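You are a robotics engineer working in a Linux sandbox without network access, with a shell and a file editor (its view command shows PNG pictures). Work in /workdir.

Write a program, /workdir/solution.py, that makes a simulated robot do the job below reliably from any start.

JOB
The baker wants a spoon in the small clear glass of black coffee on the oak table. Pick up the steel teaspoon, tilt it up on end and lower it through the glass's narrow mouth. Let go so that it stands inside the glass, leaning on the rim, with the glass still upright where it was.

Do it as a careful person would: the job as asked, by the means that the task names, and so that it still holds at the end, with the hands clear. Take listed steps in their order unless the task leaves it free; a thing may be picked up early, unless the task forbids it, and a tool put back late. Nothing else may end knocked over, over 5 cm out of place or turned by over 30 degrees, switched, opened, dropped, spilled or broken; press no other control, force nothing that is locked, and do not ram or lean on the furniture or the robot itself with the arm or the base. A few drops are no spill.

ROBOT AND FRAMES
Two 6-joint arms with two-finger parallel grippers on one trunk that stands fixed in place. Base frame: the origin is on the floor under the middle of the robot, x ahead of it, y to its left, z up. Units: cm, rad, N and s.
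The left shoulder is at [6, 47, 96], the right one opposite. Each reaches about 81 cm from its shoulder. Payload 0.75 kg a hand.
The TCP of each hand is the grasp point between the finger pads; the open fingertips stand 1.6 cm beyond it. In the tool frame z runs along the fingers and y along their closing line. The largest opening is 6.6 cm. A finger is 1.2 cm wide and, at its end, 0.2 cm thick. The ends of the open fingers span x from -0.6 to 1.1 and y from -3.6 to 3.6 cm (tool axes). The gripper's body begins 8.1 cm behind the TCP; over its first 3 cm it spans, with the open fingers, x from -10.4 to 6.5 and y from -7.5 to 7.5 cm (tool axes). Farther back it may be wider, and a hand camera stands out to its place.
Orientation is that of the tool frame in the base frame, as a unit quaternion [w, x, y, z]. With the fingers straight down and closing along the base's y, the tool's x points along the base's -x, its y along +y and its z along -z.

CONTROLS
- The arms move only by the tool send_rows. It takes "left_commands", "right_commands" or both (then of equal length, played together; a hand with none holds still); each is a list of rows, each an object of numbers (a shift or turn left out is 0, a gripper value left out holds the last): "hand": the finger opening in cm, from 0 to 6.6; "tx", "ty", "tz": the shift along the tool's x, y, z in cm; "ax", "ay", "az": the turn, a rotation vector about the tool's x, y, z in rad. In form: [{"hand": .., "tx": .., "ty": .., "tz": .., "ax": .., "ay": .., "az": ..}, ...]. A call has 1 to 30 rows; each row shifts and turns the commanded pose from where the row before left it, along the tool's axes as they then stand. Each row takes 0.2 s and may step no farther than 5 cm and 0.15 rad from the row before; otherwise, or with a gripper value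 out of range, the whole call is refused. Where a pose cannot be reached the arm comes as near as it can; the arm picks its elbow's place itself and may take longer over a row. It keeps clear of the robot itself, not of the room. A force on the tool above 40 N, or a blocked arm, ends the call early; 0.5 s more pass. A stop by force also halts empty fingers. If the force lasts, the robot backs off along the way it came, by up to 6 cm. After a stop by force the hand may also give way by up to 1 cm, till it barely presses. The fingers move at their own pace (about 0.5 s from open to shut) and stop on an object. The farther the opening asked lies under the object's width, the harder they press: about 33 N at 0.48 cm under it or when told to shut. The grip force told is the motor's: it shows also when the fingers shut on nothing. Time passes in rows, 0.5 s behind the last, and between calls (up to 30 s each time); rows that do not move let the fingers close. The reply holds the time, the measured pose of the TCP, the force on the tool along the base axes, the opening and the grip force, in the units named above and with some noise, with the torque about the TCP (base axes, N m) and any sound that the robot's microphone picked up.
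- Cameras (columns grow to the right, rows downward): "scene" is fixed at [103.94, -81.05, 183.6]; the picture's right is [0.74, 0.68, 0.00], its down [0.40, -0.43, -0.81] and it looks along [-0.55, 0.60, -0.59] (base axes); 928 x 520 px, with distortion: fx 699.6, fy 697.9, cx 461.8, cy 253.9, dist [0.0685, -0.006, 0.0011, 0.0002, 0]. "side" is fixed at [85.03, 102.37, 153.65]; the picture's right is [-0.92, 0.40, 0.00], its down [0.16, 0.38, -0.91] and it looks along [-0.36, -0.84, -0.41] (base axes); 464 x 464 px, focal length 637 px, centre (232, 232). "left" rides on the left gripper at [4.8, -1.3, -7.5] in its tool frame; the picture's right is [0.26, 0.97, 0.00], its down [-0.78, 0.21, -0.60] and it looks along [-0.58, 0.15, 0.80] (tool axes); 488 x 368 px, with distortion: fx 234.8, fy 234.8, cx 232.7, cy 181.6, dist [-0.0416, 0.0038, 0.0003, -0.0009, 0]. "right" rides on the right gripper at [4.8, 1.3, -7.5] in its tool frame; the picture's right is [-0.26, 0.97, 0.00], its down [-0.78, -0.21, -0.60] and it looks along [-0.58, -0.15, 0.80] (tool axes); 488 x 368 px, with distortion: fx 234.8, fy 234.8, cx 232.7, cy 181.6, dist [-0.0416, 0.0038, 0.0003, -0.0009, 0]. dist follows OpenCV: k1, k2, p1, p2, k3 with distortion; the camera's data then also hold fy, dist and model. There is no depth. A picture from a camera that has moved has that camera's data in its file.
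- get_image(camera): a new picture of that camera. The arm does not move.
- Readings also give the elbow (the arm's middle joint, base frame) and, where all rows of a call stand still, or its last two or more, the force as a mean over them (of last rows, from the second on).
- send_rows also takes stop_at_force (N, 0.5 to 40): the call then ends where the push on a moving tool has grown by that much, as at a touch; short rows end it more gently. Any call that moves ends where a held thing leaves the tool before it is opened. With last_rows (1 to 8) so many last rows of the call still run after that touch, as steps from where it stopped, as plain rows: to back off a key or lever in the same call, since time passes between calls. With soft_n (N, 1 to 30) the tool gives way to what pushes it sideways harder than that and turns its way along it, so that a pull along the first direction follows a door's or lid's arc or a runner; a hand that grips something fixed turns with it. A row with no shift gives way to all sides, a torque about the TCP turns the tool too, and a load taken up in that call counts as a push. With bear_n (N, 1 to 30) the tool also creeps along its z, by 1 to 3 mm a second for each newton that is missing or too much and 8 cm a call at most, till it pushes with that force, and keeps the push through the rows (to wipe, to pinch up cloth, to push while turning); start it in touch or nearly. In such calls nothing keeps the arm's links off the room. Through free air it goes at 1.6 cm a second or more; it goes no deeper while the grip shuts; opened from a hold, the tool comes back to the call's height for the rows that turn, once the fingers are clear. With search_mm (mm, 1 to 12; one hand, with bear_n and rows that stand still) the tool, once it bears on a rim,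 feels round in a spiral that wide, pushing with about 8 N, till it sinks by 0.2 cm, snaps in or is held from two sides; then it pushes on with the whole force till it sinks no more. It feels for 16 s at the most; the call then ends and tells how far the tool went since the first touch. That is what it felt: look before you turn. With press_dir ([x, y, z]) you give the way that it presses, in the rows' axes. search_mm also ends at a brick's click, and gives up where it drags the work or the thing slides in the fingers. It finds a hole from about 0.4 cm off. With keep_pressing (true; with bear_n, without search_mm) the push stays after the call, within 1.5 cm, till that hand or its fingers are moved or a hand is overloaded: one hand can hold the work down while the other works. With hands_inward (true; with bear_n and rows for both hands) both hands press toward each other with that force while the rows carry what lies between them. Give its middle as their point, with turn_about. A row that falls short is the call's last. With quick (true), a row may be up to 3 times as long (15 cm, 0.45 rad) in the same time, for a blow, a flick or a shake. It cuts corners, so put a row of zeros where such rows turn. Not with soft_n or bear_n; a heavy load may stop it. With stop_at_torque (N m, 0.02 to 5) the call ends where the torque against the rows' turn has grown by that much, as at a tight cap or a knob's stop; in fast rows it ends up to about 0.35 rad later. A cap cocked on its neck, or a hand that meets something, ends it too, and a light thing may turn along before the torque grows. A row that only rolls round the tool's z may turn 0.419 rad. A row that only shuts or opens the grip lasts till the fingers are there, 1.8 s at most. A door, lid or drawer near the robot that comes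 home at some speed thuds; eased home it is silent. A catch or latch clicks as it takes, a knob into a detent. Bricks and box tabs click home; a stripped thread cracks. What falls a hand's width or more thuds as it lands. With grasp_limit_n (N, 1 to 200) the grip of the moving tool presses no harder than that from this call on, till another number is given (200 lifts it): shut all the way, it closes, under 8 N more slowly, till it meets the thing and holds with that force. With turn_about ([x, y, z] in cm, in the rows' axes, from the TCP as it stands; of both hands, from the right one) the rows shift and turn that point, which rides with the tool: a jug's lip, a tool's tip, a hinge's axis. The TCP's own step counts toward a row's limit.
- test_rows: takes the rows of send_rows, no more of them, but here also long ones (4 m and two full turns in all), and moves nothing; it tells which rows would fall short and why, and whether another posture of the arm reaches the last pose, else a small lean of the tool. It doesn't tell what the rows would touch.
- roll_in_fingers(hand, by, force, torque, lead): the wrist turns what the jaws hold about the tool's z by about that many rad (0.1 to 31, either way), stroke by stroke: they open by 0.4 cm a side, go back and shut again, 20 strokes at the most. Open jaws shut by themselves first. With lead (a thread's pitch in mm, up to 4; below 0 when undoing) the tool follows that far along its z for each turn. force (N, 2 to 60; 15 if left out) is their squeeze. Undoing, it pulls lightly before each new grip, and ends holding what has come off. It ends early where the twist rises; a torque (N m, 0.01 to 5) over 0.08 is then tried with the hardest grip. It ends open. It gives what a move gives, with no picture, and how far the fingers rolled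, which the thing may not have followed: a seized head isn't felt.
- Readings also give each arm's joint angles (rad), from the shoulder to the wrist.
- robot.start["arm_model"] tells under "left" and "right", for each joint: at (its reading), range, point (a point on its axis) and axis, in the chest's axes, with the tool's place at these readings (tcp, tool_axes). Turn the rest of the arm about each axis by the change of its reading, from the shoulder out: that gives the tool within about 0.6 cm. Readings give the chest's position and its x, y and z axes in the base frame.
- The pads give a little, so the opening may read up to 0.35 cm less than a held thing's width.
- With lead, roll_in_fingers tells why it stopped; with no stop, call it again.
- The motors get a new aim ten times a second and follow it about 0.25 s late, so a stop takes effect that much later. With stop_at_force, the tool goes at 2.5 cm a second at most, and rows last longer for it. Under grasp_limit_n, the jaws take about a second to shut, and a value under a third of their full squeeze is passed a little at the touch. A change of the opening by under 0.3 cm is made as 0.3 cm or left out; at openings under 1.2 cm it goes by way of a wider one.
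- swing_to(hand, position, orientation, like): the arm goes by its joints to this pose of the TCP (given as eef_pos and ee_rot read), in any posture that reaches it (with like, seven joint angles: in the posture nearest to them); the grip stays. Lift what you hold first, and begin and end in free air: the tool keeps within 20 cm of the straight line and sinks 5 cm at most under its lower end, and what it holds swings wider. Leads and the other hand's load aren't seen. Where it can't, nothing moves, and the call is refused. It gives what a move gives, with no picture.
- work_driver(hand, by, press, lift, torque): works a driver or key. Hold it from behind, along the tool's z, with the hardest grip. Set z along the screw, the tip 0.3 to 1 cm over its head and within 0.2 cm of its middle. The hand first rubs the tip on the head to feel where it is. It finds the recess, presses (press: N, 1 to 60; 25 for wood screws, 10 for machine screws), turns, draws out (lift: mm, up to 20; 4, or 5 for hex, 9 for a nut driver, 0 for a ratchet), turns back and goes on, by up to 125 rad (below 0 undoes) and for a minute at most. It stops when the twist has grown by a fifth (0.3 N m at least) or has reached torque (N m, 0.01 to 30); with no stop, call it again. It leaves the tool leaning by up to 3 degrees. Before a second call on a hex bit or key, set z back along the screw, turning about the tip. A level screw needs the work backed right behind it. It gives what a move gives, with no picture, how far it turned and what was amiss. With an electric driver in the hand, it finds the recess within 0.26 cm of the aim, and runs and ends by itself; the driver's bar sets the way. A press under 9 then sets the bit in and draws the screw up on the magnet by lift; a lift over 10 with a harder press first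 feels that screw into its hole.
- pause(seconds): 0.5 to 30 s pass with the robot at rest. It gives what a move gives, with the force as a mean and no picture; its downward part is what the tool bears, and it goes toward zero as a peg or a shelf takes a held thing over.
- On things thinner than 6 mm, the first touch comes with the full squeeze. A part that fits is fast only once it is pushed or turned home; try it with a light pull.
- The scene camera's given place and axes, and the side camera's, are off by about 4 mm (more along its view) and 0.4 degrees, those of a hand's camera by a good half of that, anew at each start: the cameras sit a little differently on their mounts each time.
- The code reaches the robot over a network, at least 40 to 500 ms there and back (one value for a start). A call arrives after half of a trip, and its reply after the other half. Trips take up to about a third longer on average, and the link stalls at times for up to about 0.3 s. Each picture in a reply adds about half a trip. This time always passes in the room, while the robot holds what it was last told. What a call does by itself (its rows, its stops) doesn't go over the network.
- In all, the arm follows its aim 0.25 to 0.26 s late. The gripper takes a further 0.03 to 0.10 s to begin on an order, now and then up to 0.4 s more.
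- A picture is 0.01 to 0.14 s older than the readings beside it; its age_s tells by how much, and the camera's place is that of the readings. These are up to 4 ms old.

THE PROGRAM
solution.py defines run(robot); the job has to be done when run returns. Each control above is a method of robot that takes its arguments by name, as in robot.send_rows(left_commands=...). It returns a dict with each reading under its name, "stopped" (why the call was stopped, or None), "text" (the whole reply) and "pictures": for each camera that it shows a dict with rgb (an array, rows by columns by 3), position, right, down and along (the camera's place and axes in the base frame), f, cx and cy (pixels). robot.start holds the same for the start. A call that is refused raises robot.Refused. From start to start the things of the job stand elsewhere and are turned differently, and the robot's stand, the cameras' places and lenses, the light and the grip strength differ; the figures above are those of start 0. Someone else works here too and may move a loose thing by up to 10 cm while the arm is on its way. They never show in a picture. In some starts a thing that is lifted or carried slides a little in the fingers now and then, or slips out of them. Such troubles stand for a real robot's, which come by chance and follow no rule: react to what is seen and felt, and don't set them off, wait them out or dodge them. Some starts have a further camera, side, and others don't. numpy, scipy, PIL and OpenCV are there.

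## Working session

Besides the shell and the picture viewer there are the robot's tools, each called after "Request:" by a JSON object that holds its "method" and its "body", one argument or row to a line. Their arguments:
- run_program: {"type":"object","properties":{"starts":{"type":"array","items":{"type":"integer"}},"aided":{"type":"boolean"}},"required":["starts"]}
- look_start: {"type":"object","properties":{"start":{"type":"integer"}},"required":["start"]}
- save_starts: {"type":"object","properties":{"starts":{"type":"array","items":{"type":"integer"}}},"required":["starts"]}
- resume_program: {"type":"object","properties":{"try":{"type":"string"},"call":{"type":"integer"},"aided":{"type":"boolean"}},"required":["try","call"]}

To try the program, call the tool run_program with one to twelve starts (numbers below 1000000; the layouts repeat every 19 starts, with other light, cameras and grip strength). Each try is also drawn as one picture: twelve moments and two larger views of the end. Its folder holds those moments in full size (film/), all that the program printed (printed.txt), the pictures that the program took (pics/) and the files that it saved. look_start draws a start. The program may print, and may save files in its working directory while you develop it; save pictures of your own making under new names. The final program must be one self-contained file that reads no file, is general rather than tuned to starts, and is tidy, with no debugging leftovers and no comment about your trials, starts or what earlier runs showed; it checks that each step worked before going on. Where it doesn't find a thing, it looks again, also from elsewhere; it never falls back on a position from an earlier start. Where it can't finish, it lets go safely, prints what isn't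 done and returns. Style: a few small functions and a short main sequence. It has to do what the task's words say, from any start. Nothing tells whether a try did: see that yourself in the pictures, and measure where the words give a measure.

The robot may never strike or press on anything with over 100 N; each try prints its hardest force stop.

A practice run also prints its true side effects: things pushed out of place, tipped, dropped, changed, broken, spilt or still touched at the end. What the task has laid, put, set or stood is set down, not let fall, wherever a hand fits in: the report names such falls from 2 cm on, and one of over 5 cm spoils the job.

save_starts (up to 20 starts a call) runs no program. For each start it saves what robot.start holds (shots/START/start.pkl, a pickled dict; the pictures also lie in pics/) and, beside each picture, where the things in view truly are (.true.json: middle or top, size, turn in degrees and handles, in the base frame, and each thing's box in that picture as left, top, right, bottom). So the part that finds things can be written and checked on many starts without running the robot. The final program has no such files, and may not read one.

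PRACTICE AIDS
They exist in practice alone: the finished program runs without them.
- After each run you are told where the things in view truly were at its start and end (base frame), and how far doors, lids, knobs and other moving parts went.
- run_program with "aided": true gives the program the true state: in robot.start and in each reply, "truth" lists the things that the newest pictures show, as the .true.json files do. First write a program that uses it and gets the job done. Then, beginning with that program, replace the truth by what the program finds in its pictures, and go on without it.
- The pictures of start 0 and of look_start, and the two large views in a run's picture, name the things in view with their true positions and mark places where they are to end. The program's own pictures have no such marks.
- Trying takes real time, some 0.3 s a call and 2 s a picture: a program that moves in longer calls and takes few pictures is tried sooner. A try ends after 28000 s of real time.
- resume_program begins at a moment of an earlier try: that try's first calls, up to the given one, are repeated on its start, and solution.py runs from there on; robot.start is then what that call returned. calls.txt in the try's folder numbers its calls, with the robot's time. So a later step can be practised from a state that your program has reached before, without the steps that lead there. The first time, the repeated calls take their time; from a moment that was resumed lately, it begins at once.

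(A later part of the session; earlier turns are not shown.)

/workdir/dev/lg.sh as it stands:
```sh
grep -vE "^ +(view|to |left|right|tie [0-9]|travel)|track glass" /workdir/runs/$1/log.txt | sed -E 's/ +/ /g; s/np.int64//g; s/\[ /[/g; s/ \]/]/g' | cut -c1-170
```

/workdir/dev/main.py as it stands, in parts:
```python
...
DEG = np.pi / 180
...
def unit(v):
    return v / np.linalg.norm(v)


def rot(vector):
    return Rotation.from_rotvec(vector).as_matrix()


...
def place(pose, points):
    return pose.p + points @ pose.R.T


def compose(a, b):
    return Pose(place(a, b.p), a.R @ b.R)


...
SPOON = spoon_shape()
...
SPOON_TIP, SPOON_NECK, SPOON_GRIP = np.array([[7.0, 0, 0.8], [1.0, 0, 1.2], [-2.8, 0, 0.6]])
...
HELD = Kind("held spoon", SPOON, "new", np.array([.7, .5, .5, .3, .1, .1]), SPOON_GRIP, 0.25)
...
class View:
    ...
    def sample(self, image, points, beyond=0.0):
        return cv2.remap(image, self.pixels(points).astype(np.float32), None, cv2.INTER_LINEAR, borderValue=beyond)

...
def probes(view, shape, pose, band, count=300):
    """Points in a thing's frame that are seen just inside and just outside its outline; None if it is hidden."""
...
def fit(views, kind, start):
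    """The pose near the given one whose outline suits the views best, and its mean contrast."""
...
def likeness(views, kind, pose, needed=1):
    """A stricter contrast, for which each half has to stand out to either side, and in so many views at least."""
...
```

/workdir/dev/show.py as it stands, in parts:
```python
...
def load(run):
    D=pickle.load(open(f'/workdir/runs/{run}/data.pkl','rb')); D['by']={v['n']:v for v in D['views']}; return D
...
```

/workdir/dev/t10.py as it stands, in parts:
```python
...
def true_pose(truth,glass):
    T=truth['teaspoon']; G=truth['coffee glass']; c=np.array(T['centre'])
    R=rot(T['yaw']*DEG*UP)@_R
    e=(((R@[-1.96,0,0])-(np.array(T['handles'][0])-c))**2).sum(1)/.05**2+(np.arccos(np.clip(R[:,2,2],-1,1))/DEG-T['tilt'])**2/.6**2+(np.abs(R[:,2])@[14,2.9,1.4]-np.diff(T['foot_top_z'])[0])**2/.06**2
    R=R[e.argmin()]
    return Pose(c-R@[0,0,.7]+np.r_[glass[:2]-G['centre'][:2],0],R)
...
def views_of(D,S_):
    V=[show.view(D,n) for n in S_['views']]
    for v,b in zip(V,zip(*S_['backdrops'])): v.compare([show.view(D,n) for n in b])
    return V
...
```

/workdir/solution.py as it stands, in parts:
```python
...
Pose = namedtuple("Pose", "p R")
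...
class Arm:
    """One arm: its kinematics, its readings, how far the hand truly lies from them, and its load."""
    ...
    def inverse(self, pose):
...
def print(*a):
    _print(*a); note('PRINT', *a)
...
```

```bash
cd /workdir; sh dev/lg.sh 017_start52 | head -70; grep -h streak runs/01[3-7]*/log.txt | sort -k2 -n | uniq -c | awk '{printf "%s(%s) ",$3,$1}'
```

```text
 TRUTH teaspoon [50.2, 9.9, 90.7] -141.0 0 [90.0, 91.4]
 TRUTH coffee glass [55.1, -6.0, 94.3] -153.0 0 [90.0, 98.5]
find glass [54.91 -6.75 90.] 0.0 1.0 0.39 8 [([61.0, -38.0], 0.03)]
find spoon [49.86 9.44 90.01] -142.03 0.99 0.56 8 [([53.0, 17.0], 0.01)]
slide to [57.94 7.64 91.5] [10.99 10.99 -89.51]
straddle 1.0 [0. 10. 0. -1.]
 track spoon [0.1 0. -0.01] [3.43 -0. 0.4] 1 0.62
 track spoon [0.04 0.08 0.] [-1.98 0. -0.55] 1 0.56
down [-0.01 -0.04 0.58] [0.7 0.09 -0.32]
 TRUTH teaspoon [58.4, 8.1, 90.5] -51.0 155 [88.5, 92.5]
find spoon [58.2 6.87 90.05] -56.7 0.94 0.35 22 [([56.0, 2.0], 0.06)]
straddle -2.8 [22 0 0 1]
 track spoon [-0.18 0.6 -0.03] [18.33 0. 0.93] 1 0.39
 track spoon [0.27 0.04 0.02] [17.16 0. 2.22] 1 0.38
down [-0. -0.11 0.32] [0.2 -0.12 -0.25]
pinched 0.15
 TRUTH teaspoon [58.3, 8.3, 104.4] -44.0 94 [101.0, 107.7]
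 TRUTH teaspoon [53.4, -5.6, 115.2] -113.0 103 [108.2, 122.2]
 TRUTH teaspoon [53.4, -5.6, 115.2] -115.0 103 [108.2, 122.1]
 TRUTH teaspoon [55.0, -6.0, 109.0] -161.0 101 [101.9, 116.1]
load 0.68 grip by [-0.88 0.15 0.48] tip by [-2.23 -1.03 0.69] [-77.96 -7.08 7.4]
 TRUTH teaspoon [56.1, -5.8, 108.1] 146.0 91 [101.1, 115.2]
 TRUTH teaspoon [56.1, -5.8, 108.1] 146.0 90 [101.1, 115.2]
load 0.49 grip by [-0.07 0.09 -0.7] tip by [-0.5 -0.49 -0.81] [73.96 3.79 4.13]
 TRUTH teaspoon [55.6, -5.9, 109.1] -131.0 97 [102.1, 116.1]
load 0.45 grip by [0.17 0.17 0.31] tip by [-0.09 -0.89 0.28] [74.42 6.61 3.18]
 TRUTH teaspoon [55.4, -5.9, 107.0] -155.0 96 [99.9, 114.0]
 TRUTH teaspoon [55.4, -5.9, 106.9] -156.0 96 [99.8, 114.0]
load 0.46 grip by [-0.53 -0.45 -0.43] tip by [-0.1 -0.94 -0.47] [75.34 3.06 -1.23]
entry [53.39 -5.65 100.84] tip z 91.0 room 1.62
 TRUTH teaspoon [55.4, -5.4, 98.1] -132.0 101 [91.1, 105.2]
 TRUTH teaspoon [55.4, -5.4, 98.1] -133.0 101 [91.1, 105.1]
 TRUTH teaspoon [56.0, -4.0, 97.1] -122.0 110 [90.3, 103.9]
streak 0.27
find spoon [37.23 -20.23 91.47] 46.24 -0.95 0.04 6 [([60.0, 24.0], 0.0)]
find spoon [37.27 -19.88 91.36] 49.4 -0.8 0.04 16 [([41.0, -1.0], 0.02)]
find spoon [69.04 -4.31 90.01] -60.04 1.0 0.1 16 [([69.0, 0.0], 0.09)]
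find spoon [69.16 0.32 91.34] -178.4 -0.81 0.13 10 [([69.0, -4.0], 0.07)]
find spoon [69.04 0.31 91.33] 179.6 -0.84 0.06 12 [([69.0, -4.0], 0.02)]
find spoon [37.23 -20.27 91.48] 45.32 -0.97 0.04 12 [([69.0, 0.0], 0.03)]
find spoon [37.08 -20.3 91.47] 44.86 -0.96 0.03 14 [([57.0, -14.0], 0.0)]
find spoon [67.75 -21.5 91.35] -61.6 -1.0 0.06 12 [([49.0, -9.0], 0.03)]
find spoon [67.94 -21.77 91.33] -61.1 -1.0 0.05 14 [([57.0, -14.0], 0.01)]
PRINT Setback: the spoon was not found.
streak 0.28
find spoon [37.35 -20.21 91.48] 43.99 -0.98 0.04 4 [([60.0, 24.0], 0.0)]
find spoon [37.11 -19.88 91.35] 46.6 -0.82 0.03 14 [([59.0, -19.0], 0.02)]
find spoon [69.16 -4.47 90.] -59.82 1.0 0.09 14 [([70.0, 6.0], 0.05)]
find spoon [69.15 -3.79 90.03] -59.8 0.97 0.1 12 [([70.0, 6.0], 0.05)]
find spoon [69.72 5.38 90.] -133.48 1.0 0.05 14 [([69.0, -4.0], 0.03)]
find spoon [69.8 5.52 90.] -133.16 1.0 0.13 14 [([37.0, -20.0], 0.04)]
find spoon [69.58 5.43 90.01] -135.16 0.98 0.12 12 [([37.0, -20.0], 0.05)]
find spoon [36.9 -19.61 91.07] 41.23 -0.59 0.06 12 [([69.0, 5.0], 0.04)]
find spoon [36.91 -19.61 91.07] 41.11 -0.54 0.02 10 [([69.0, 4.0], 0.01)]
PRINT Setback: the spoon was not found.
streak 0.29
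find spoon [37.22 -20.05 91.43] 48.29 -0.87 0.04 6 [([55.0, 17.0], 0.0)]
find spoon [37.23 -19.84 91.33] 48.9 -0.81 0.04 14 [([49.0, -7.0], 0.01)]
find spoon [62.79 -4.27 90.05] -17.78 0.96 0.04 14 [([37.0, -20.0], 0.04)]
find spoon [36.95 -19.76 91.21] 44.47 -0.67 0.05 10 [([63.0, -4.0], 0.03)]
find spoon [36.91 -19.69 91.15] 42.24 -0.64 0.05 14 [([39.0, -23.0], 0.01)]
find spoon [36.94 -19.63 91.12] 42.5 -0.64 0.06 14 [([56.0, -16.0], 0.05)]
find spoon [67.23 -22.09 91.41] -51.26 -0.98 0.06 12 [([37.0, -20.0], 0.03)]
find spoon [67.32 -22.35 91.37] -51.07 -0.95 0.05 16 [([37.0, -20.0], 0.03)]
find spoon [36.82 -19.58 90.97] 40.62 -0.59 0.04 14 [([67.0, -23.0], 0.03)]
PRINT Setback: the spoon was not found.
streak 0.38
find spoon [37.05 -19.91 91.36] 46.56 -0.81 0.04 6 [([55.0, 17.0], 0.0)]
find spoon [37.03 -19.66 91.16] 43.71 -0.66 0.04 16 [([36.0, -3.0], 0.01)]
find spoon [37.14 -19.44 91.03] 40.88 -0.56 0.05 14 [([69.0, 2.0], 0.02)]
0.17(1) 0.18(1) 0.26(1) 0.27(2) 0.28(1) 0.29(1) 0.32(2) 0.37(1) 0.38(2) 0.39(4) 0.4(5) 0.41(4) 0.42(3) 0.44(1) 0.63(1) 0.72(1) 0.73(1) 0.75(1) 0.81(1) 0.85(1) 0.88(1) 0.89(1) 0.91(3) 0.92(2) 0.93(1) 0.94(1) 0.95(1) 0.96(1) 0.97(1) 0.98(1) 0.99(1) 1.01(1) 1.03(4) 1.05(1) 1.06(1) 1.07(1) 1.08(1) 1.09(1) 1.1(2) 1.11(1) 1.12(1) 1.14(1) 1.17(3) 1.19(1) 1.21(1) 1.23(2) 1.24(1) 1.25(2) 1.38(1) 
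```

```bash
cd /workdir; sh dev/lg.sh 017_start53; echo; echo; sh dev/lg.sh 017_start41
```

```text
 TRUTH teaspoon [62.8, 20.2, 90.7] -47.0 0 [90.0, 91.4]
 TRUTH coffee glass [47.3, 4.2, 94.3] 159.0 0 [90.0, 98.5]
find glass [47.23 4.59 90.] 0.0 1.0 0.25 6 [([52.0, -19.0], 0.04)]
find glass [47.21 4.55 90.] 0.0 1.0 0.49 16 [([52.0, -19.0], 0.05)]
 tie failed 40 0
find spoon [62.69 20.62 90.] -47.26 1.0 0.3 16 [([74.0, 9.0], 0.06)]
straddle -2.8 [17 0 0 1]
 track spoon [-0.05 -0.1 0.01] [-4.41 0. 0.23] 1 0.43
 track spoon [-0.14 -0.1 0.02] [-6.74 0. -1.91] 1 0.43
down [0.07 -0.1 -0.1] [0.08 -0.63 0.14]
pinched 0.65
 TRUTH teaspoon [62.6, 20.4, 104.5] -49.0 14 [102.3, 106.7]
 TRUTH teaspoon [47.4, 5.3, 115.1] -152.0 87 [108.0, 122.1]
 TRUTH teaspoon [47.4, 5.4, 115.0] -152.0 87 [108.0, 122.1]
 TRUTH teaspoon [47.4, 5.4, 115.1] -152.0 87 [108.0, 122.1]
 TRUTH teaspoon [48.3, 4.3, 108.8] 169.0 82 [101.8, 115.9]
 TRUTH teaspoon [48.3, 4.3, 108.9] 169.0 82 [101.8, 115.9]
load 0.6 grip by [0.18 -0.34 0.78] tip by [-1.55 -1.96 1.34] [19.14 -9.55 11.08]
 TRUTH teaspoon [48.6, 4.8, 108.4] 71.0 90 [101.3, 115.6]
 TRUTH teaspoon [48.6, 4.8, 108.4] 71.0 91 [101.3, 115.6]
load 0.5 grip by [-0.27 0.11 -1.26] tip by [0.22 0.7 -1.11] [12.65 2.57 -3.54]
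 TRUTH teaspoon [48.2, 4.1, 109.5] -167.0 80 [102.4, 116.6]
load 0.53 grip by [0.16 0.07 0.31] tip by [0.26 0.39 0.28] [9.52 0.63 -1.68]
 TRUTH teaspoon [48.2, 4.2, 107.2] -178.0 82 [100.2, 114.3]
load 0.55 grip by [0.33 0.15 0.67] tip by [-1.1 -1.22 1.17] [18. -8.26 9.15]
 TRUTH teaspoon [48.2, 4.5, 106.6] 81.0 89 [99.5, 113.7]
 TRUTH teaspoon [48.3, 4.5, 106.7] 81.0 89 [99.5, 113.8]
load 0.49 grip by [-0.56 -0.35 -0.85] tip by [0.11 0.36 -0.69] [8.16 3.64 -4.3]
 TRUTH teaspoon [48.3, 4.4, 107.5] -166.0 79 [100.4, 114.6]
load 0.53 grip by [0.2 0.07 0.76] tip by [-0.52 -0.67 1.03] [73.51 -1.64 8.03]
 TRUTH teaspoon [48.4, 4.6, 106.6] 114.0 86 [99.5, 113.7]
 TRUTH teaspoon [48.4, 4.6, 106.7] 114.0 86 [99.5, 113.8]
load 0.51 grip by [-0.01 0.11 -0.75] tip by [0.28 0.49 -0.72] [12.77 1.49 -2.14]
PRINT Setback: the spoon did not line up with the glass.
 TRUTH teaspoon [48.3, 4.8, 108.6] 113.0 86 [101.5, 115.7]
 TRUTH teaspoon [47.1, 5.8, 115.1] -139.0 85 [107.9, 122.2]
 TRUTH teaspoon [47.1, 5.8, 115.1] -138.0 85 [108.0, 122.2]
 TRUTH teaspoon [48.0, 4.2, 108.6] -176.0 81 [101.6, 115.7]
load 0.48 grip by [-0.18 -0.35 0.01] tip by [-0.4 -0.51 0.06] [78.05 -0.59 3.24]
 TRUTH teaspoon [48.4, 4.6, 108.6] 159.0 83 [101.6, 115.6]
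 TRUTH teaspoon [48.4, 4.6, 108.6] 158.0 83 [101.6, 115.6]
load 0.51 grip by [0.18 0.13 0.03] tip by [-0.11 -0.25 0.07] [76.22 -0.17 4.58]
 TRUTH teaspoon [48.3, 4.4, 106.6] 145.0 83 [99.5, 113.6]
load 0.62 grip by [0.83 0.8 0.09] tip by [-0.88 -1.01 0.53] [15.46 -9.4 11.82]
 TRUTH teaspoon [48.0, 4.1, 107.4] 74.0 90 [100.3, 114.6]
load 0.48 grip by [-0.79 -0.77 -0.19] tip by [-0.49 -0.36 -0.09] [8.74 1.64 -2.42]
 TRUTH teaspoon [48.1, 4.3, 106.9] -174.0 81 [99.9, 114.0]
 TRUTH teaspoon [48.2, 4.3, 107.0] -174.0 81 [99.9, 114.1]
load 0.49 grip by [0.81 0.86 0.01] tip by [-0.45 -0.43 0.48] [13.01 -7.59 8.15]
 TRUTH teaspoon [47.7, 3.8, 107.5] 85.0 88 [100.3, 114.6]
load 0.5 grip by [-0.74 -0.84 0.17] tip by [-0.88 -0.87 0.17] [10.7 -0.76 0.44]
PRINT Setback: the spoon did not line up with the glass.
 TRUTH teaspoon [47.5, 4.0, 108.5] 80.0 89 [101.3, 115.6]
 TRUTH teaspoon [47.3, 6.2, 114.4] -147.0 87 [107.3, 121.4]
 TRUTH teaspoon [47.3, 6.3, 114.4] -146.0 87 [107.3, 121.5]
 TRUTH teaspoon [48.4, 4.2, 108.9] 163.0 82 [101.9, 115.9]
load 0.57 grip by [0.2 -0.21 0.34] tip by [-0.05 -0.39 0.38] [77.43 -0.65 3.43]
 TRUTH teaspoon [48.2, 4.3, 107.0] 159.0 83 [100.0, 114.0]
load 0.54 grip by [-0.18 -0.17 0.19] tip by [-0.72 -0.68 0.28] [14.71 -3. 3.49]
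entry [47.3 4.57 100.58] tip z 91.08 room 1.2
 TRUTH teaspoon [48.4, 4.5, 97.6] 133.0 84 [90.5, 104.6]
 TRUTH coffee glass [47.3, 4.2, 94.3] 160.0 0 [90.0, 98.5]
 TRUTH teaspoon [48.4, 4.5, 97.5] 133.0 84 [90.4, 104.6]
 TRUTH teaspoon [48.2, 3.0, 96.4] 130.0 61 [89.9, 103.0]
streak 1.06
PRINT The spoon stands in the glass.


 TRUTH teaspoon [58.1, 23.5, 90.7] 159.0 0 [90.0, 91.4]
 TRUTH coffee glass [60.4, -1.1, 94.3] -77.0 0 [90.0, 98.5]
 tie failed 40 0
find glass [60.78 -1.23 90.] 0.0 1.0 0.23 8 [([56.0, 22.0], 0.03)]
find glass [60.74 -1.23 90.] 0.0 1.0 0.49 12 [([72.0, -4.0], 0.03)]
find spoon [58.3 23.63 90.01] 158.34 0.99 0.56 14 [([44.0, 13.0], 0.06)]
slide to [58.36 23.84 91.59] [-2.1 13.27 120.46]
straddle 1.0 [-10. 0. 0. -1.]
 track spoon [0.08 -0. 0.] [-1.3 0. -0.61] 1 0.64
 TRUTH teaspoon [50.1, 19.3, 90.7] 167.0 0 [90.0, 91.4]
 track spoon [0.1 -0.21 -0.02] [0.88 -0. -0.87] 1 0.0
PRINT Setback: the spoon is not where it was.
find spoon [50.38 19.31 90.] 167.36 1.0 0.27 16 [([67.0, 16.0], 0.03)]
slide to [47.41 18.17 91.6] [0. 0. -60.]
straddle 1.0 [0. 0. 0. 1.]
 track spoon [-0.02 -0.01 -0.] [-1.79 0. 0.32] 1 0.63
 track spoon [0.34 -0.01 0.01] [-4.76 0. 0.26] 1 0.65
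down [-0.02 0.15 -0.04] [0.14 0.12 0.07]
 TRUTH teaspoon [48.9, 20.2, 90.7] -140.0 13 [89.7, 91.8]
find spoon [49. 20.28 90.01] -140.27 0.97 0.67 18 [([53.0, 23.0], 0.11)]
straddle -2.8 [12 0 0 1]
 track spoon [0.02 0.05 0.01] [0.06 -0. 0.18] 1 0.52
 track spoon [-0.15 -0.02 0.02] [-3.54 0. -0.55] 1 0.46
down [-0.02 -0. 0.33] [-0.31 -0.1 -0.13]
pinched 0.63
 TRUTH teaspoon [48.5, 20.6, 103.3] -150.0 76 [100.9, 105.7]
 TRUTH teaspoon [59.8, -0.5, 115.5] 83.0 98 [108.4, 122.6]
 TRUTH teaspoon [59.8, -0.5, 115.4] 83.0 98 [108.3, 122.5]
PRINT Setback: the left hand did not get where it was sent.
 TRUTH teaspoon [60.7, -1.5, 109.0] 101.0 98 [101.8, 116.1]
 TRUTH teaspoon [59.8, -0.4, 115.7] 79.0 98 [108.7, 122.8]
 TRUTH teaspoon [59.7, -0.4, 115.8] 79.0 98 [108.7, 122.9]
 TRUTH teaspoon [59.7, -0.4, 115.9] 78.0 98 [108.8, 122.9]
 TRUTH teaspoon [61.0, -1.6, 109.3] 97.0 99 [102.2, 116.5]
 TRUTH teaspoon [61.0, -1.6, 109.4] 97.0 99 [102.3, 116.5]
load 0.48 grip by [-0.7 -0.19 0.77] tip by [0.48 0.62 0.76] [-69.47 8.68 -3.26]
 TEXT left hand out of reach, approached as far as the arm can: row 4 (row 4: joint 6 at its end (1 is at the shoulder); short by 0.3 cm and 0.087 rad)
 TEXT left hand out of reach, approached as far as the arm can: row 2 (row 2: joint 6 at its end (1 is at the shoulder); short by 0.5 cm and 0.105 rad)
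 TEXT left hand out of reach, approached as far as the arm can: row 2 (row 2: joint 6 at its end (1 is at the shoulder); short by 0.5 cm and 0.105 rad)
 TEXT left hand out of reach, approached as far as the arm can: row 2 (row 2: joint 6 at its end (1 is at the shoulder); short by 0.5 cm and 0.105 rad)
 TRUTH teaspoon [60.8, -1.8, 109.0] 99.0 95 [101.9, 116.1]
 TRUTH teaspoon [60.8, -1.8, 109.0] 98.0 95 [101.9, 116.1]
load 0.49 grip by [0.27 0.24 -0.28] tip by [1.32 0.53 -0.4] [-78.41 6.95 -1.32]
 TEXT left hand out of reach, approached as far as the arm can: row 2 (row 2: joint 6 at its end (1 is at the shoulder); short by 0.3 cm and 0.105 rad)
 TEXT left hand out of reach, approached as far as the arm can: row 2 (row 2: joint 6 at its end (1 is at the shoulder); short by 0.4 cm and 0.105 rad)
 TEXT left hand out of reach, approached as far as the arm can: row 2 (row 2: joint 6 at its end (1 is at the shoulder); short by 0.5 cm and 0.105 rad)
 TEXT left hand out of reach, approached as far as the arm can: row 2 (row 2: joint 6 at its end (1 is at the shoulder); short by 0.4 cm and 0.105 rad)
 TRUTH teaspoon [60.7, -2.1, 108.9] 95.0 94 [101.8, 116.0]
 TRUTH teaspoon [60.7, -2.1, 108.9] 94.0 94 [101.8, 116.0]
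load 0.53 grip by [0.17 0.01 0.07] tip by [1.35 0.19 -0.07] [-70.27 7.46 -0.8]
 TEXT left hand out of reach, approached as far as the arm can: row 2 (row 2: joint 6 at its end (1 is at the shoulder); short by 0.4 cm and 0.105 rad)
 TEXT left hand out of reach, approached as far as the arm can: row 2 (row 2: joint 6 at its end (1 is at the shoulder); short by 0.5 cm and 0.105 rad)
 TEXT left hand out of reach, approached as far as the arm can: row 2 (row 2: joint 6 at its end (1 is at the shoulder); short by 0.4 cm and 0.105 rad)
 TEXT left hand out of reach, approached as far as the arm can: row 2 (row 2: joint 6 at its end (1 is at the shoulder); short by 0.5 cm and 0.105 rad)
 TRUTH teaspoon [60.5, -2.4, 108.9] 94.0 94 [101.8, 116.0]
load 0.54 grip by [-0.25 -0.14 -0.11] tip by [1.2 0.21 -0.26] [-68.96 9.34 -1.57]
PRINT Setback: the spoon did not line up with the glass.
 TRUTH teaspoon [60.5, -2.4, 108.9] 93.0 94 [101.8, 116.0]
 TRUTH teaspoon [59.8, -0.6, 114.4] 50.0 93 [107.4, 121.4]
 TRUTH teaspoon [59.8, -0.6, 114.5] 49.0 93 [107.4, 121.5]
 TRUTH teaspoon [60.9, -1.4, 109.0] 103.0 92 [101.9, 116.1]
load 0.55 grip by [0.2 0.24 0.02] tip by [1.81 0.31 -0.19] [-75.04 10.21 -1.27]
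 TRUTH teaspoon [60.9, -1.7, 107.0] 111.0 91 [99.9, 114.1]
load 0.61 grip by [-0.02 -0. -0.1] tip by [1.79 -0. -0.34] [-76.32 11.49 -0.61]
entry [60.23 -0.67 100.93] tip z 91.0 room 1.4
 TRUTH teaspoon [60.9, -1.6, 97.8] 121.0 91 [90.7, 104.9]
 TRUTH teaspoon [61.8, -1.4, 96.5] 167.0 61 [89.9, 103.0]
streak 1.09
PRINT The spoon stands in the glass.
```

```bash
cd /workdir; grep -n -B3 -A3 "^streak" runs/017_start52/log.txt | head -20; python - <<'E'
import sys,pickle; sys.path[:0]=['/workdir','/workdir/dev']
from solution import *
st=pickle.load(open('/workdir/shots/0/start.pkl','rb')); print(np.array(st['arm_model']['left']['range']))
import show,types
D=show.load('017_start41'); A=Arm(types.SimpleNamespace(start=st),'left')
for s in D['states']: print(s['views'],A.inverse(Pose(*s['tool'])))
E
grep -n -B12 -A8 "did not get where" runs/017_start41/log.txt | cut -c1-200
```

```text
182-   view right 37
183-  track glass [-0.13  0.04  0.  ] 0.39
184-  track glass [0.07 0.01 0.  ] 0.44
185:streak 0.27
186-   tie 722 0.26 [ 0.69 -0.12  0.22] [ 0.93 -0.94  1.64]
187-   view left 38
188-   view scene 39
--
255-   view right 57
256-  track glass [-0.01  0.01  0.  ] 0.39
257-  track glass [0.05 0.01 0.  ] 0.45
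258:streak 0.28
259-   tie 730 0.26 [-0.48 -0.46  0.21] [ 0.84 -0.15 -0.71]
260-   view left 58
261-   view scene 59
--
334-   view right 77
335-  track glass [ 0.01 -0.01  0.  ] 0.39
336-  track glass [0.07 0.03 0.  ] 0.45
337:streak 0.29
[[-3.05  3.05]
 [-1.82  1.22]
 [ 0.    0.  ]
 [ 0.03  3.11]
 [-3.05  3.05]
 [-1.83  2.2 ]
 [-3.05  3.05]]
[41, 42] [ 0.79  0.77  0.    0.63 -0.47  0.59 -2.65]
[43, 44] [ 0.74  0.71  0.    0.72 -0.07  0.51 -2.99]
[45, 46] [ 0.74  0.71  0.    0.74 -0.05  0.49 -3.  ]
[47, 48] [ 0.74  0.71  0.    0.72 -0.04  0.5  -3.01]
[54, 55] [0.65 0.74 0.   0.66 0.46 0.61 2.78]
[56, 57] [0.65 0.74 0.   0.72 0.51 0.57 2.73]
153-   TRUTH teaspoon [59.8, -0.5, 115.4] 83.0 98 [108.3, 122.5]
154-   tie 783 0.18 [ 0.03 -0.01  0.04] [0.   0.03 0.01]
155-   view right 35
156-  track glass [0.02 0.01 0.  ] 0.52
157-      to [ 60.54  -1.11 111.76]
158-      left 140.2 [ 60.37  -0.94 112.25] 0.16 [3.9, -3.6, 7.8] 
159-      to [ 60.54  -1.11 111.76]
160-      left 141.6 [ 60.55  -1.29 111.15] 0.16 [-20.8, 20.9, -7.6] 
161-      to [ 60.54  -1.11 111.76]
162-      left 143.1 [ 60.66  -1.07 112.2 ] 0.16 [4.3, -2.2, -2.0] 
163-      to [ 60.54  -1.11 111.76]
164-      left 144.4 [ 60.6   -1.22 110.51] 0.16 [23.7, -27.1, 6.5] 
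165:PRINT Setback: the left hand did not get where it was sent.
166-      to [ 60.42  -1.04 111.76]
167-      left 145.8 [ 60.49  -1.05 111.26] 0.16 [0.0, -0.2, -8.5] 
168-   TRUTH teaspoon [60.7, -1.5, 109.0] 101.0 98 [101.8, 116.1]
169-   view scene 36
170-   tie 671 0.17 [-0.   -0.    0.01] [ 0.02 -0.02  0.  ]
171-   view right 37
172-  track glass [-0.02 -0.01  0.  ] 0.52
173-   travel left [ 0.79  0.67  0.    0.64 -0.42  0.62 -2.69]
```

```bash
cd /workdir; cat dev/t10.py; python dev/show.py 2 1.6 017_start52 36 37 017_start53 17 18
```

```text
import sys,types; sys.path[:0]=['/workdir','/workdir/dev']
from solution import *
import show
_g=block(np.arange(-20,89.9,1),np.arange(-180,180,2),(0,))*DEG
_R=Rotation.from_euler('YX',_g[:,:2]).as_matrix()
def true_pose(truth,glass):
    T=truth['teaspoon']; G=truth['coffee glass']; c=np.array(T['centre'])
    R=rot(T['yaw']*DEG*UP)@_R
    e=(((R@[-1.96,0,0])-(np.array(T['handles'][0])-c))**2).sum(1)/.05**2+(np.arccos(np.clip(R[:,2,2],-1,1))/DEG-T['tilt'])**2/.6**2+(np.abs(R[:,2])@[14,2.9,1.4]-np.diff(T['foot_top_z'])[0])**2/.06**2
    R=R[e.argmin()]
    return Pose(c-R@[0,0,.7]+np.r_[glass[:2]-G['centre'][:2],0],R)
def true_tip(S_):
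    P=true_pose(S_['truth'],S_['glass']); return place(P,SPOON_TIP),P.R[:,0]
def views_of(D,S_):
    V=[show.view(D,n) for n in S_['views']]
    for v,b in zip(V,zip(*S_['backdrops'])): v.compare([show.view(D,n) for n in b])
    return V
if __name__=='__main__':
  for run in sys.argv[1:]:
    D=show.load(run)
    for k,S_ in enumerate(D['states']):
        if S_['was'] is None: continue
        P=true_pose(S_['truth'],S_['glass']); tip,ax=true_tip(S_); was,sp=Pose(*S_['was']),Pose(*S_['spoon'])
        raw=''
        if len(S_['views'])>2:
            n=S_['views'][2]; cam=View(D['pics'][n]).pose; c2=Pose(*D['by'][n]['pose']); w0=compose(cam,relative(c2,was))
            raw=('raw',place(w0,SPOON_GRIP)-place(P,SPOON_GRIP),'%.0f'%(np.arccos(w0.R[:,0]@ax)/DEG))
        print(run[4:],k,'h %.1f'%(tip[2]-98.5),*raw,'prior',place(was,SPOON_GRIP)-place(P,SPOON_GRIP),'%.0f'%(np.arccos(was.R[:,0]@ax)/DEG),'fit grip',place(sp,SPOON_GRIP)-place(P,SPOON_GRIP),'tip',place(sp,SPOON_TIP)-tip,'%.0f'%(np.arccos(sp.R[:,0]@ax)/DEG),'gap',S_['gap'])
```

View /tmp/a.png

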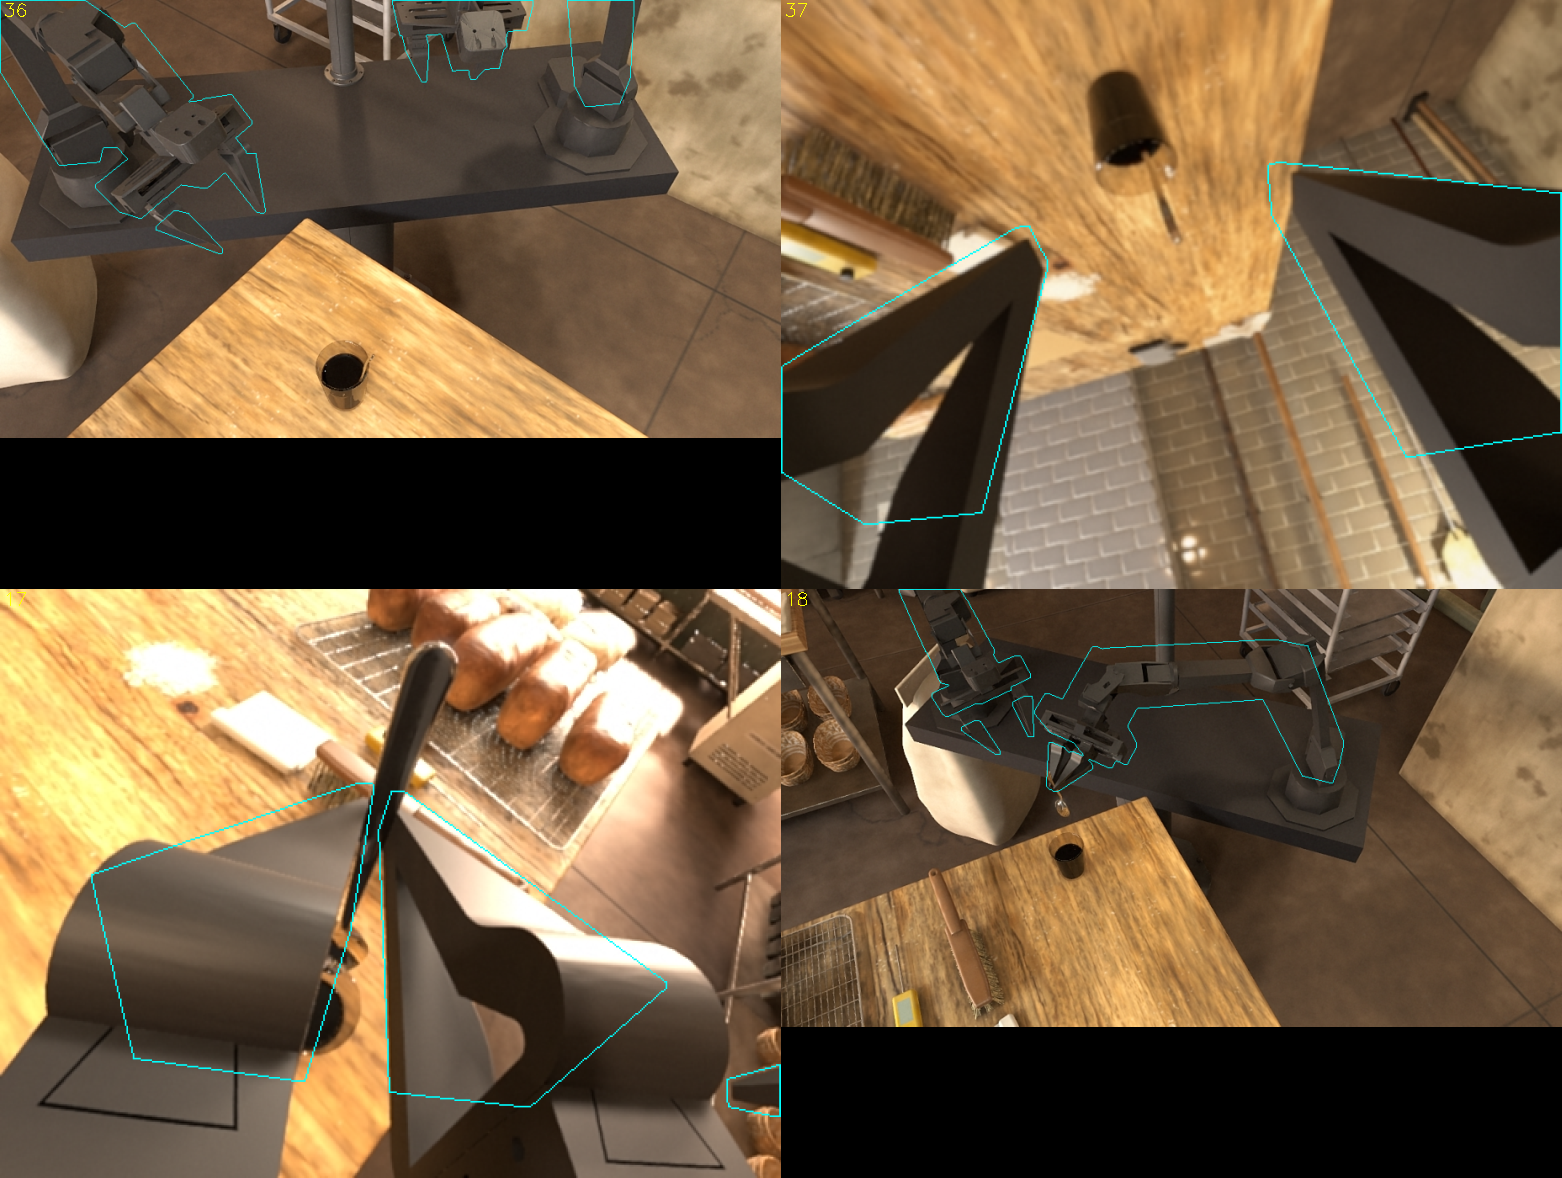

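```bash
cd /workdir; python dev/t10.py 017_start53; cat > dev/t24.py <<'E'
import sys; sys.path[:0]=['/workdir','/workdir/dev']
from t10 import *
D=show.load(sys.argv[1])
for k in map(int,sys.argv[2:]):
    S_=D['states'][k]; V=views_of(D,S_); was=Pose(*S_['was']); P=true_pose(S_['truth'],S_['glass'])
    turns=[rot(swing*Y)@rot(roll*unit(SPOON_TIP-SPOON_GRIP)) for swing in (0,.35,-.35) for roll in np.arange(4)*np.pi/2]
    print('state',k,S_['views'])
    for R in turns+[None]:
        st=P if R is None else compose(was,Pose(SPOON_GRIP-R@SPOON_GRIP,R)); p,sc=fit(V,HELD,st)
        print('%.2f'%sc,[round(float(v.sample(v.open,place(p,np.vstack(SPOON))[None]).mean()),2) for v in V],[bool(probes(v,SPOON,p,.4)) for v in V],[round(float(likeness([v],HELD,p)),2) for v in V],place(p,SPOON_TIP)-place(P,SPOON_TIP),'%.0f'%(np.arccos(p.R[:,0]@P.R[:,0])/DEG))
E
python dev/t24.py 017_start53 0 1 3
```

```text
start53 0 h 3.5 prior [-0.15 -0.03  0.14] 1 fit grip [ 0.03 -0.37  0.92] tip [-1.81 -2.01  1.5 ] 15 gap 0.65
start53 1 h 3.1 prior [ 0.1  -0.32  0.91] 2 fit grip [-0.17 -0.21 -0.35] tip [ 0.07  0.17 -0.25] 3 gap 0.65
start53 2 h 4.1 prior [-0.21 -0.38 -0.32] 2 fit grip [-0.05 -0.31 -0.01] tip [-0.24  0.07  0.02] 2 gap 0.65
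start53 3 h 1.8 prior [-0.05 -0.27  0.07] 1 fit grip [ 0.28 -0.11  0.74] tip [-1.39 -1.51  1.28] 13 gap 0.65
start53 4 h 1.3 prior [0.25 0.02 0.46] 1 fit grip [-0.31 -0.33 -0.4 ] tip [ 0.21  0.45 -0.22] 6 gap 0.65
start53 5 h 2.1 prior [-0.3  -0.49 -0.2 ] 1 fit grip [-0.1  -0.41  0.55] tip [-1.06 -1.15  0.88] 9 gap 0.65
start53 6 h 1.3 prior [-0.05 -0.25  0.46] 1 fit grip [-0.06 -0.14 -0.29] tip [ 0.1   0.13 -0.26] 2 gap 0.65
start53 7 h 3.2 prior [-0.08 -0.19  0.31] 1 fit grip [-0.26 -0.54  0.33] tip [-0.73 -0.67  0.42] 4 gap 0.65
start53 8 h 3.2 prior [-0.27 -0.43  0.3 ] 1 fit grip [-0.09 -0.3   0.34] tip [-0.51 -0.8   0.39] 5 gap 0.65
start53 9 h 1.2 prior [-0.17 -0.33  0.37] 1 fit grip [0.65 0.47 0.47] tip [-1.29 -1.42  0.93] 16 gap 0.65
start53 10 h 2.1 prior [0.93 0.47 0.11] 1 fit grip [ 0.14 -0.3  -0.08] tip [-0.13  0.22  0.02] 3 gap 0.62
start53 11 h 1.6 prior [-0.19 -0.32 -0.1 ] 1 fit grip [ 0.62  0.54 -0.09] tip [-0.78 -0.64  0.41] 11 gap 0.62
start53 12 h 2.1 prior [ 0.95  0.59 -0.07] 1 fit grip [ 0.21 -0.25  0.1 ] tip [-0.48 -0.26  0.1 ] 2 gap 0.62
start53 13 h 3.5 prior [-0.29 -0.   -0.08] 0 fit grip [-0.1  -0.22  0.26] tip [-0.38 -0.48  0.3 ] 3 gap 0.62
start53 14 h 1.6 prior [-0.04 -0.21  0.26] 1 fit grip [-0.21 -0.38  0.45] tip [-0.9  -0.94  0.55] 5 gap 0.62
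state 0 [20, 21]
0.51 [0.74, 0.92] [True, True] [0.32, 0.49] [-0.07 -0.01  0.06] 2
0.55 [0.77, 0.88] [True, True] [0.33, 0.5] [-0.59 -0.68  0.45] 6
0.35 [0.6, 0.83] [True, True] [0.07, 0.12] [-0.03 -0.01 -0.12] 5
0.33 [0.76, 0.9] [True, True] [0.27, 0.4] [-0.47 -0.2  -0.29] 6
0.53 [0.73, 0.91] [True, True] [0.41, 0.55] [-0.18 -0.08 -0.1 ] 1
0.53 [0.77, 0.88] [True, True] [0.43, 0.51] [-0.51 -0.63  0.44] 4
0.49 [0.77, 0.91] [True, True] [0.37, 0.55] [-0.79 -0.77  0.4 ] 6
0.31 [0.53, 0.86] [True, True] [0.07, 0.08] [-0.4  -0.56  0.19] 4
0.60 [0.47, 0.93] [False, True] [0.0, 0.34] [-1.81 -2.01  1.5 ] 15
0.57 [0.76, 0.88] [True, True] [0.32, 0.51] [-0.62 -0.76  0.47] 6
0.34 [0.71, 0.9] [True, True] [0.21, 0.36] [-0.38 -0.06 -0.32] 8
0.38 [0.75, 0.92] [True, True] [0.07, 0.36] [-0.94 -0.72  0.26] 15
0.52 [0.73, 0.91] [True, True] [0.42, 0.59] [-0.1   0.03 -0.  ] 1
state 1 [22, 23]
0.49 [0.76, 0.85] [True, True] [0.4, 0.46] [ 0.01  0.16 -0.3 ] 3
0.44 [0.78, 0.85] [True, True] [0.29, 0.43] [-0.15 -0.23 -0.1 ] 2
0.33 [0.75, 0.85] [True, True] [0.18, 0.38] [ 0.    0.34 -0.12] 6
0.32 [0.77, 0.86] [True, True] [0.33, 0.21] [-0.15  0.21  0.18] 7
0.50 [0.75, 0.85] [True, True] [0.36, 0.46] [ 0.07  0.17 -0.25] 3
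0.45 [0.79, 0.85] [True, True] [0.27, 0.46] [-0.09 -0.18 -0.07] 1
0.35 [0.66, 0.76] [True, True] [0.08, 0.21] [ 0.09 -0.08 -0.04] 7
0.30 [0.77, 0.86] [True, True] [0.3, 0.25] [0.16 0.58 0.23] 8
0.47 [0.68, 0.86] [True, True] [0.09, 0.42] [-0.1  -0.01 -0.21] 5
0.43 [0.76, 0.86] [True, True] [0.37, 0.26] [-1.05 -1.26  0.5 ] 11
0.38 [0.75, 0.86] [True, True] [0.39, 0.34] [-1.43 -0.73  0.21] 11
0.30 [0.76, 0.9] [True, True] [0.42, 0.25] [0.02 0.52 0.5 ] 7
0.47 [0.74, 0.85] [True, True] [0.17, 0.42] [ 0.01  0.05 -0.35] 2
state 3 [26, 27]
0.49 [0.67, 0.9] [True, True] [0.15, 0.42] [-0.18 -0.09  0.1 ] 1
0.49 [0.72, 0.88] [True, True] [0.42, 0.41] [-0.85 -0.9   0.64] 8
0.34 [0.69, 0.9] [True, True] [0.15, 0.16] [-0.46 -0.67  0.66] 8
0.34 [0.63, 0.92] [True, True] [0.22, 0.33] [-0.88 -0.7   0.36] 7
0.43 [0.73, 0.9] [True, True] [0.09, 0.39] [-0.01  0.02  0.12] 8
0.46 [0.76, 0.88] [True, True] [0.07, 0.44] [-0.5  -0.55  0.48] 4
0.37 [0.75, 0.9] [True, True] [0.07, 0.47] [-1.03 -0.69  0.46] 2
0.28 [0.5, 0.84] [False, True] [0.0, 0.11] [-0.46 -0.62  0.33] 3
0.55 [0.39, 0.93] [False, True] [0.0, 0.38] [-1.39 -1.51  1.28] 13
0.45 [0.69, 0.9] [True, True] [0.42, 0.31] [-1.02 -1.06  0.84] 10
0.36 [0.7, 0.91] [True, True] [0.28, 0.26] [-0.59 -0.02 -0.09] 9
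0.36 [0.67, 0.92] [True, True] [0.07, 0.31] [-1.   -0.82  0.35] 15
0.48 [0.64, 0.88] [True, True] [0.16, 0.41] [-0.51 -0.54  0.6 ] 3
```

```bash
cd /workdir; cat > dev/t25.py <<'E'
import sys,glob,os,pickle; sys.path[:0]=['/workdir','/workdir/dev']
from t10 import *
runs=sorted(os.path.basename(p) for p in glob.glob('/workdir/runs/0*') if os.path.exists(p+'/data.pkl') and int(os.path.basename(p)[:3])>=13)
out=[]
for run in runs[int(sys.argv[1])::2]:
  D=show.load(run)
  for k,S_ in enumerate(D['states']):
    V=views_of(D,S_); was=Pose(*S_['was']); P=true_pose(S_['truth'],S_['glass'])
    turns=[rot(swing*Y)@rot(roll*unit(SPOON_TIP-SPOON_GRIP)) for swing in (0,.35,-.35) for roll in np.arange(4)*np.pi/2]
    F=[]
    for R in turns:
        p,sc=fit(V,HELD,compose(was,Pose(SPOON_GRIP-R@SPOON_GRIP,R)))
        F.append(dict(p=tuple(p),sc=sc,seen=[bool(probes(v,SPOON,p,.4)) for v in V],like=likeness(V,HELD,p,2),each=[likeness([v],HELD,p) for v in V]))
    out.append(dict(run=run,k=k,was=tuple(was),P=tuple(P),F=F))
pickle.dump(out,open(f'/tmp/H{sys.argv[1]}.pkl','wb'))
E
export OMP_NUM_THREADS=1; time (python dev/t25.py 0 &  python dev/t25.py 1; wait)
cat > /tmp/y.py <<'E'
import sys,pickle; sys.path[:0]=['/workdir','/workdir/dev']
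from solution import *
H=pickle.load(open('/tmp/H0.pkl','rb'))+pickle.load(open('/tmp/H1.pkl','rb'))
print(len(H),'states; scene dropped in all fits:',sum(not any(f['seen'][0] for f in h['F']) for h in H),'in some',sum(not all(f['seen'][0] for f in h['F']) for h in H))
def ev(name,key,top=1,show=0):
    E=[]
    for h in H:
        P,was=Pose(*h['P']),Pose(*h['was'])
        for f in h['F']: f['dev']=np.linalg.norm(place(Pose(*f['p']),SPOON_TIP)-place(was,SPOON_TIP)); f['gdev']=np.linalg.norm(place(Pose(*f['p']),SPOON_GRIP)-place(was,SPOON_GRIP))
        best=sorted(h['F'],key=lambda f:-key(f))[:top]
        tip,grip=(np.mean([place(Pose(*f['p']),x) for f in best],0) for x in (SPOON_TIP,SPOON_GRIP))
        d=tip-place(P,SPOON_TIP); g=grip-place(P,SPOON_GRIP)
        E.append([np.hypot(*d[:2]),abs(d[2]),np.hypot(*g[:2]),np.arccos(min(1,unit(tip-grip)@unit(place(P,SPOON_TIP)-place(P,SPOON_GRIP))))/DEG,key(best[0])])
    E=np.array(E); print(f'{name:16s}',*[np.percentile(E[:,i],[50,90,98,100]) for i in range(4)],np.percentile(E[:,4],[0,2,10]))
    for i in np.argsort(-E[:,0])[:show]: print('    ',H[i]['run'],H[i]['k'],E[i])
ev('score',lambda f:f['sc'],show=5)
ev('score*seen',lambda f:f['sc']*sum(f['seen'])/2,show=5)
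ev('like',lambda f:f['like'],show=5)
ev('both',lambda f:(f['like']+f['sc']*sum(f['seen'])/2)/2,show=5)
for t in (2,3,4): ev(f'like top{t}',lambda f:f['like'],t); ev(f'both top{t}',lambda f:(f['like']+f['sc']*sum(f['seen'])/2)/2,t)
for w in (.02,.05): ev(f'like -{w}dev',lambda f:f['like']-w*f['dev']);  ev(f'sc -{w}dev',lambda f:f['sc']*sum(f['seen'])/2-w*f['dev'])
E
python /tmp/y.py
```

```text
137 states; scene dropped in all fits: 13 in some 45
score            [0.29 0.94 1.95 2.71] [0.14 0.49 0.97 1.5 ] [0.25 0.68 1.13 1.46] [ 2.67  7.13 12.67 16.11] [0.45 0.47 0.5 ]
     017_start53 0 [ 2.71  1.5   0.37 14.84  0.6 ]
     015_start28 0 [2.1  1.08 0.83 7.53 0.53]
     017_start53 3 [ 2.05  1.28  0.3  13.13  0.55]
     017_start53 9 [ 1.92  0.93  0.8  16.11  0.62]
     015_start28 1 [ 1.68  0.8   0.46 12.5   0.6 ]
score*seen       [0.29 0.94 1.6  2.1 ] [0.14 0.47 0.82 1.08] [0.25 0.75 1.4  1.46] [ 2.72  7.17 10.68 16.11] [0.27 0.3  0.42]
     015_start28 0 [2.1  1.08 0.83 7.53 0.27]
     017_start53 9 [ 1.92  0.93  0.8  16.11  0.62]
     015_start28 1 [ 1.68  0.8   0.46 12.5   0.3 ]
     017_start53 5 [1.57 0.88 0.43 7.33 0.53]
     017_start53 14 [1.3  0.55 0.44 5.21 0.54]
like             [0.31 1.08 1.43 2.1 ] [0.19 0.52 0.68 1.08] [0.27 0.88 1.41 1.78] [ 3.19  7.55  9.42 15.17] [0.2  0.23 0.28]
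     015_start28 0 [2.1  1.08 0.83 7.53 0.21]
     017_start53 10 [1.57 0.16 0.39 8.58 0.45]
     017_start53 9 [1.48 0.69 0.19 8.2  0.52]
     017_start53 2 [1.4  0.72 0.29 7.97 0.47]
     017_start53 8 [1.38 0.48 0.3  6.48 0.51]
both             [0.29 1.03 1.44 2.1 ] [0.16 0.49 0.65 1.08] [0.27 0.75 1.4  1.64] [ 2.96  7.44  8.94 10.52] [0.24 0.28 0.33]
     015_start28 0 [2.1  1.08 0.83 7.53 0.24]
     017_start53 10 [1.57 0.16 0.39 8.58 0.46]
     017_start53 9 [1.53 0.66 0.32 7.34 0.51]
     017_start53 2 [1.4  0.72 0.29 7.97 0.48]
     017_start53 8 [1.38 0.48 0.3  6.48 0.5 ]
like top2        [0.33 1.01 1.51 1.71] [0.18 0.45 0.71 0.84] [0.28 0.72 1.33 1.6 ] [ 2.84  7.11  8.7  12.84] [0.2  0.23 0.28]
both top2        [0.3  0.89 1.4  1.71] [0.17 0.44 0.71 0.84] [0.27 0.57 1.49 1.6 ] [ 2.84  6.8   8.85 12.84] [0.24 0.28 0.33]
like top3        [0.34 0.98 1.43 1.89] [0.17 0.42 0.65 0.96] [0.27 0.68 1.44 1.72] [ 2.91  6.44  9.75 12.74] [0.2  0.23 0.28]
both top3        [0.29 0.88 1.3  1.6 ] [0.17 0.41 0.63 0.72] [0.26 0.64 1.53 1.61] [ 2.73  6.17  9.33 12.74] [0.24 0.28 0.33]
like top4        [0.36 0.84 1.29 1.97] [0.18 0.42 0.59 1.05] [0.27 0.66 1.25 1.69] [ 3.2   5.96  9.1  11.73] [0.2  0.23 0.28]
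both top4        [0.32 0.81 1.15 1.42] [0.17 0.39 0.59 0.7 ] [0.25 0.66 1.25 1.69] [ 2.66  5.83  8.02 11.73] [0.24 0.28 0.33]
like -0.02dev    [0.31 1.11 1.46 2.1 ] [0.18 0.52 0.7  1.08] [0.28 0.83 1.46 1.78] [ 3.32  7.51  9.42 15.17] [0.17 0.21 0.26]
sc -0.02dev      [0.28 0.68 1.38 1.92] [0.13 0.45 0.68 0.93] [0.25 0.75 1.4  1.61] [ 2.8   7.17 10.68 16.11] [0.23 0.27 0.41]
like -0.05dev    [0.31 1.11 1.46 2.1 ] [0.19 0.49 0.76 1.08] [0.29 0.81 1.23 1.75] [ 3.28  7.43 10.27 10.76] [0.07 0.17 0.23]
sc -0.05dev      [0.28 0.69 1.4  1.92] [0.13 0.47 0.68 0.93] [0.27 0.75 1.23 1.61] [ 2.75  7.72 10.68 16.11] [0.18 0.23 0.35]
real	3m33.814s
user	6m13.725s
sys	0m4.252s
```

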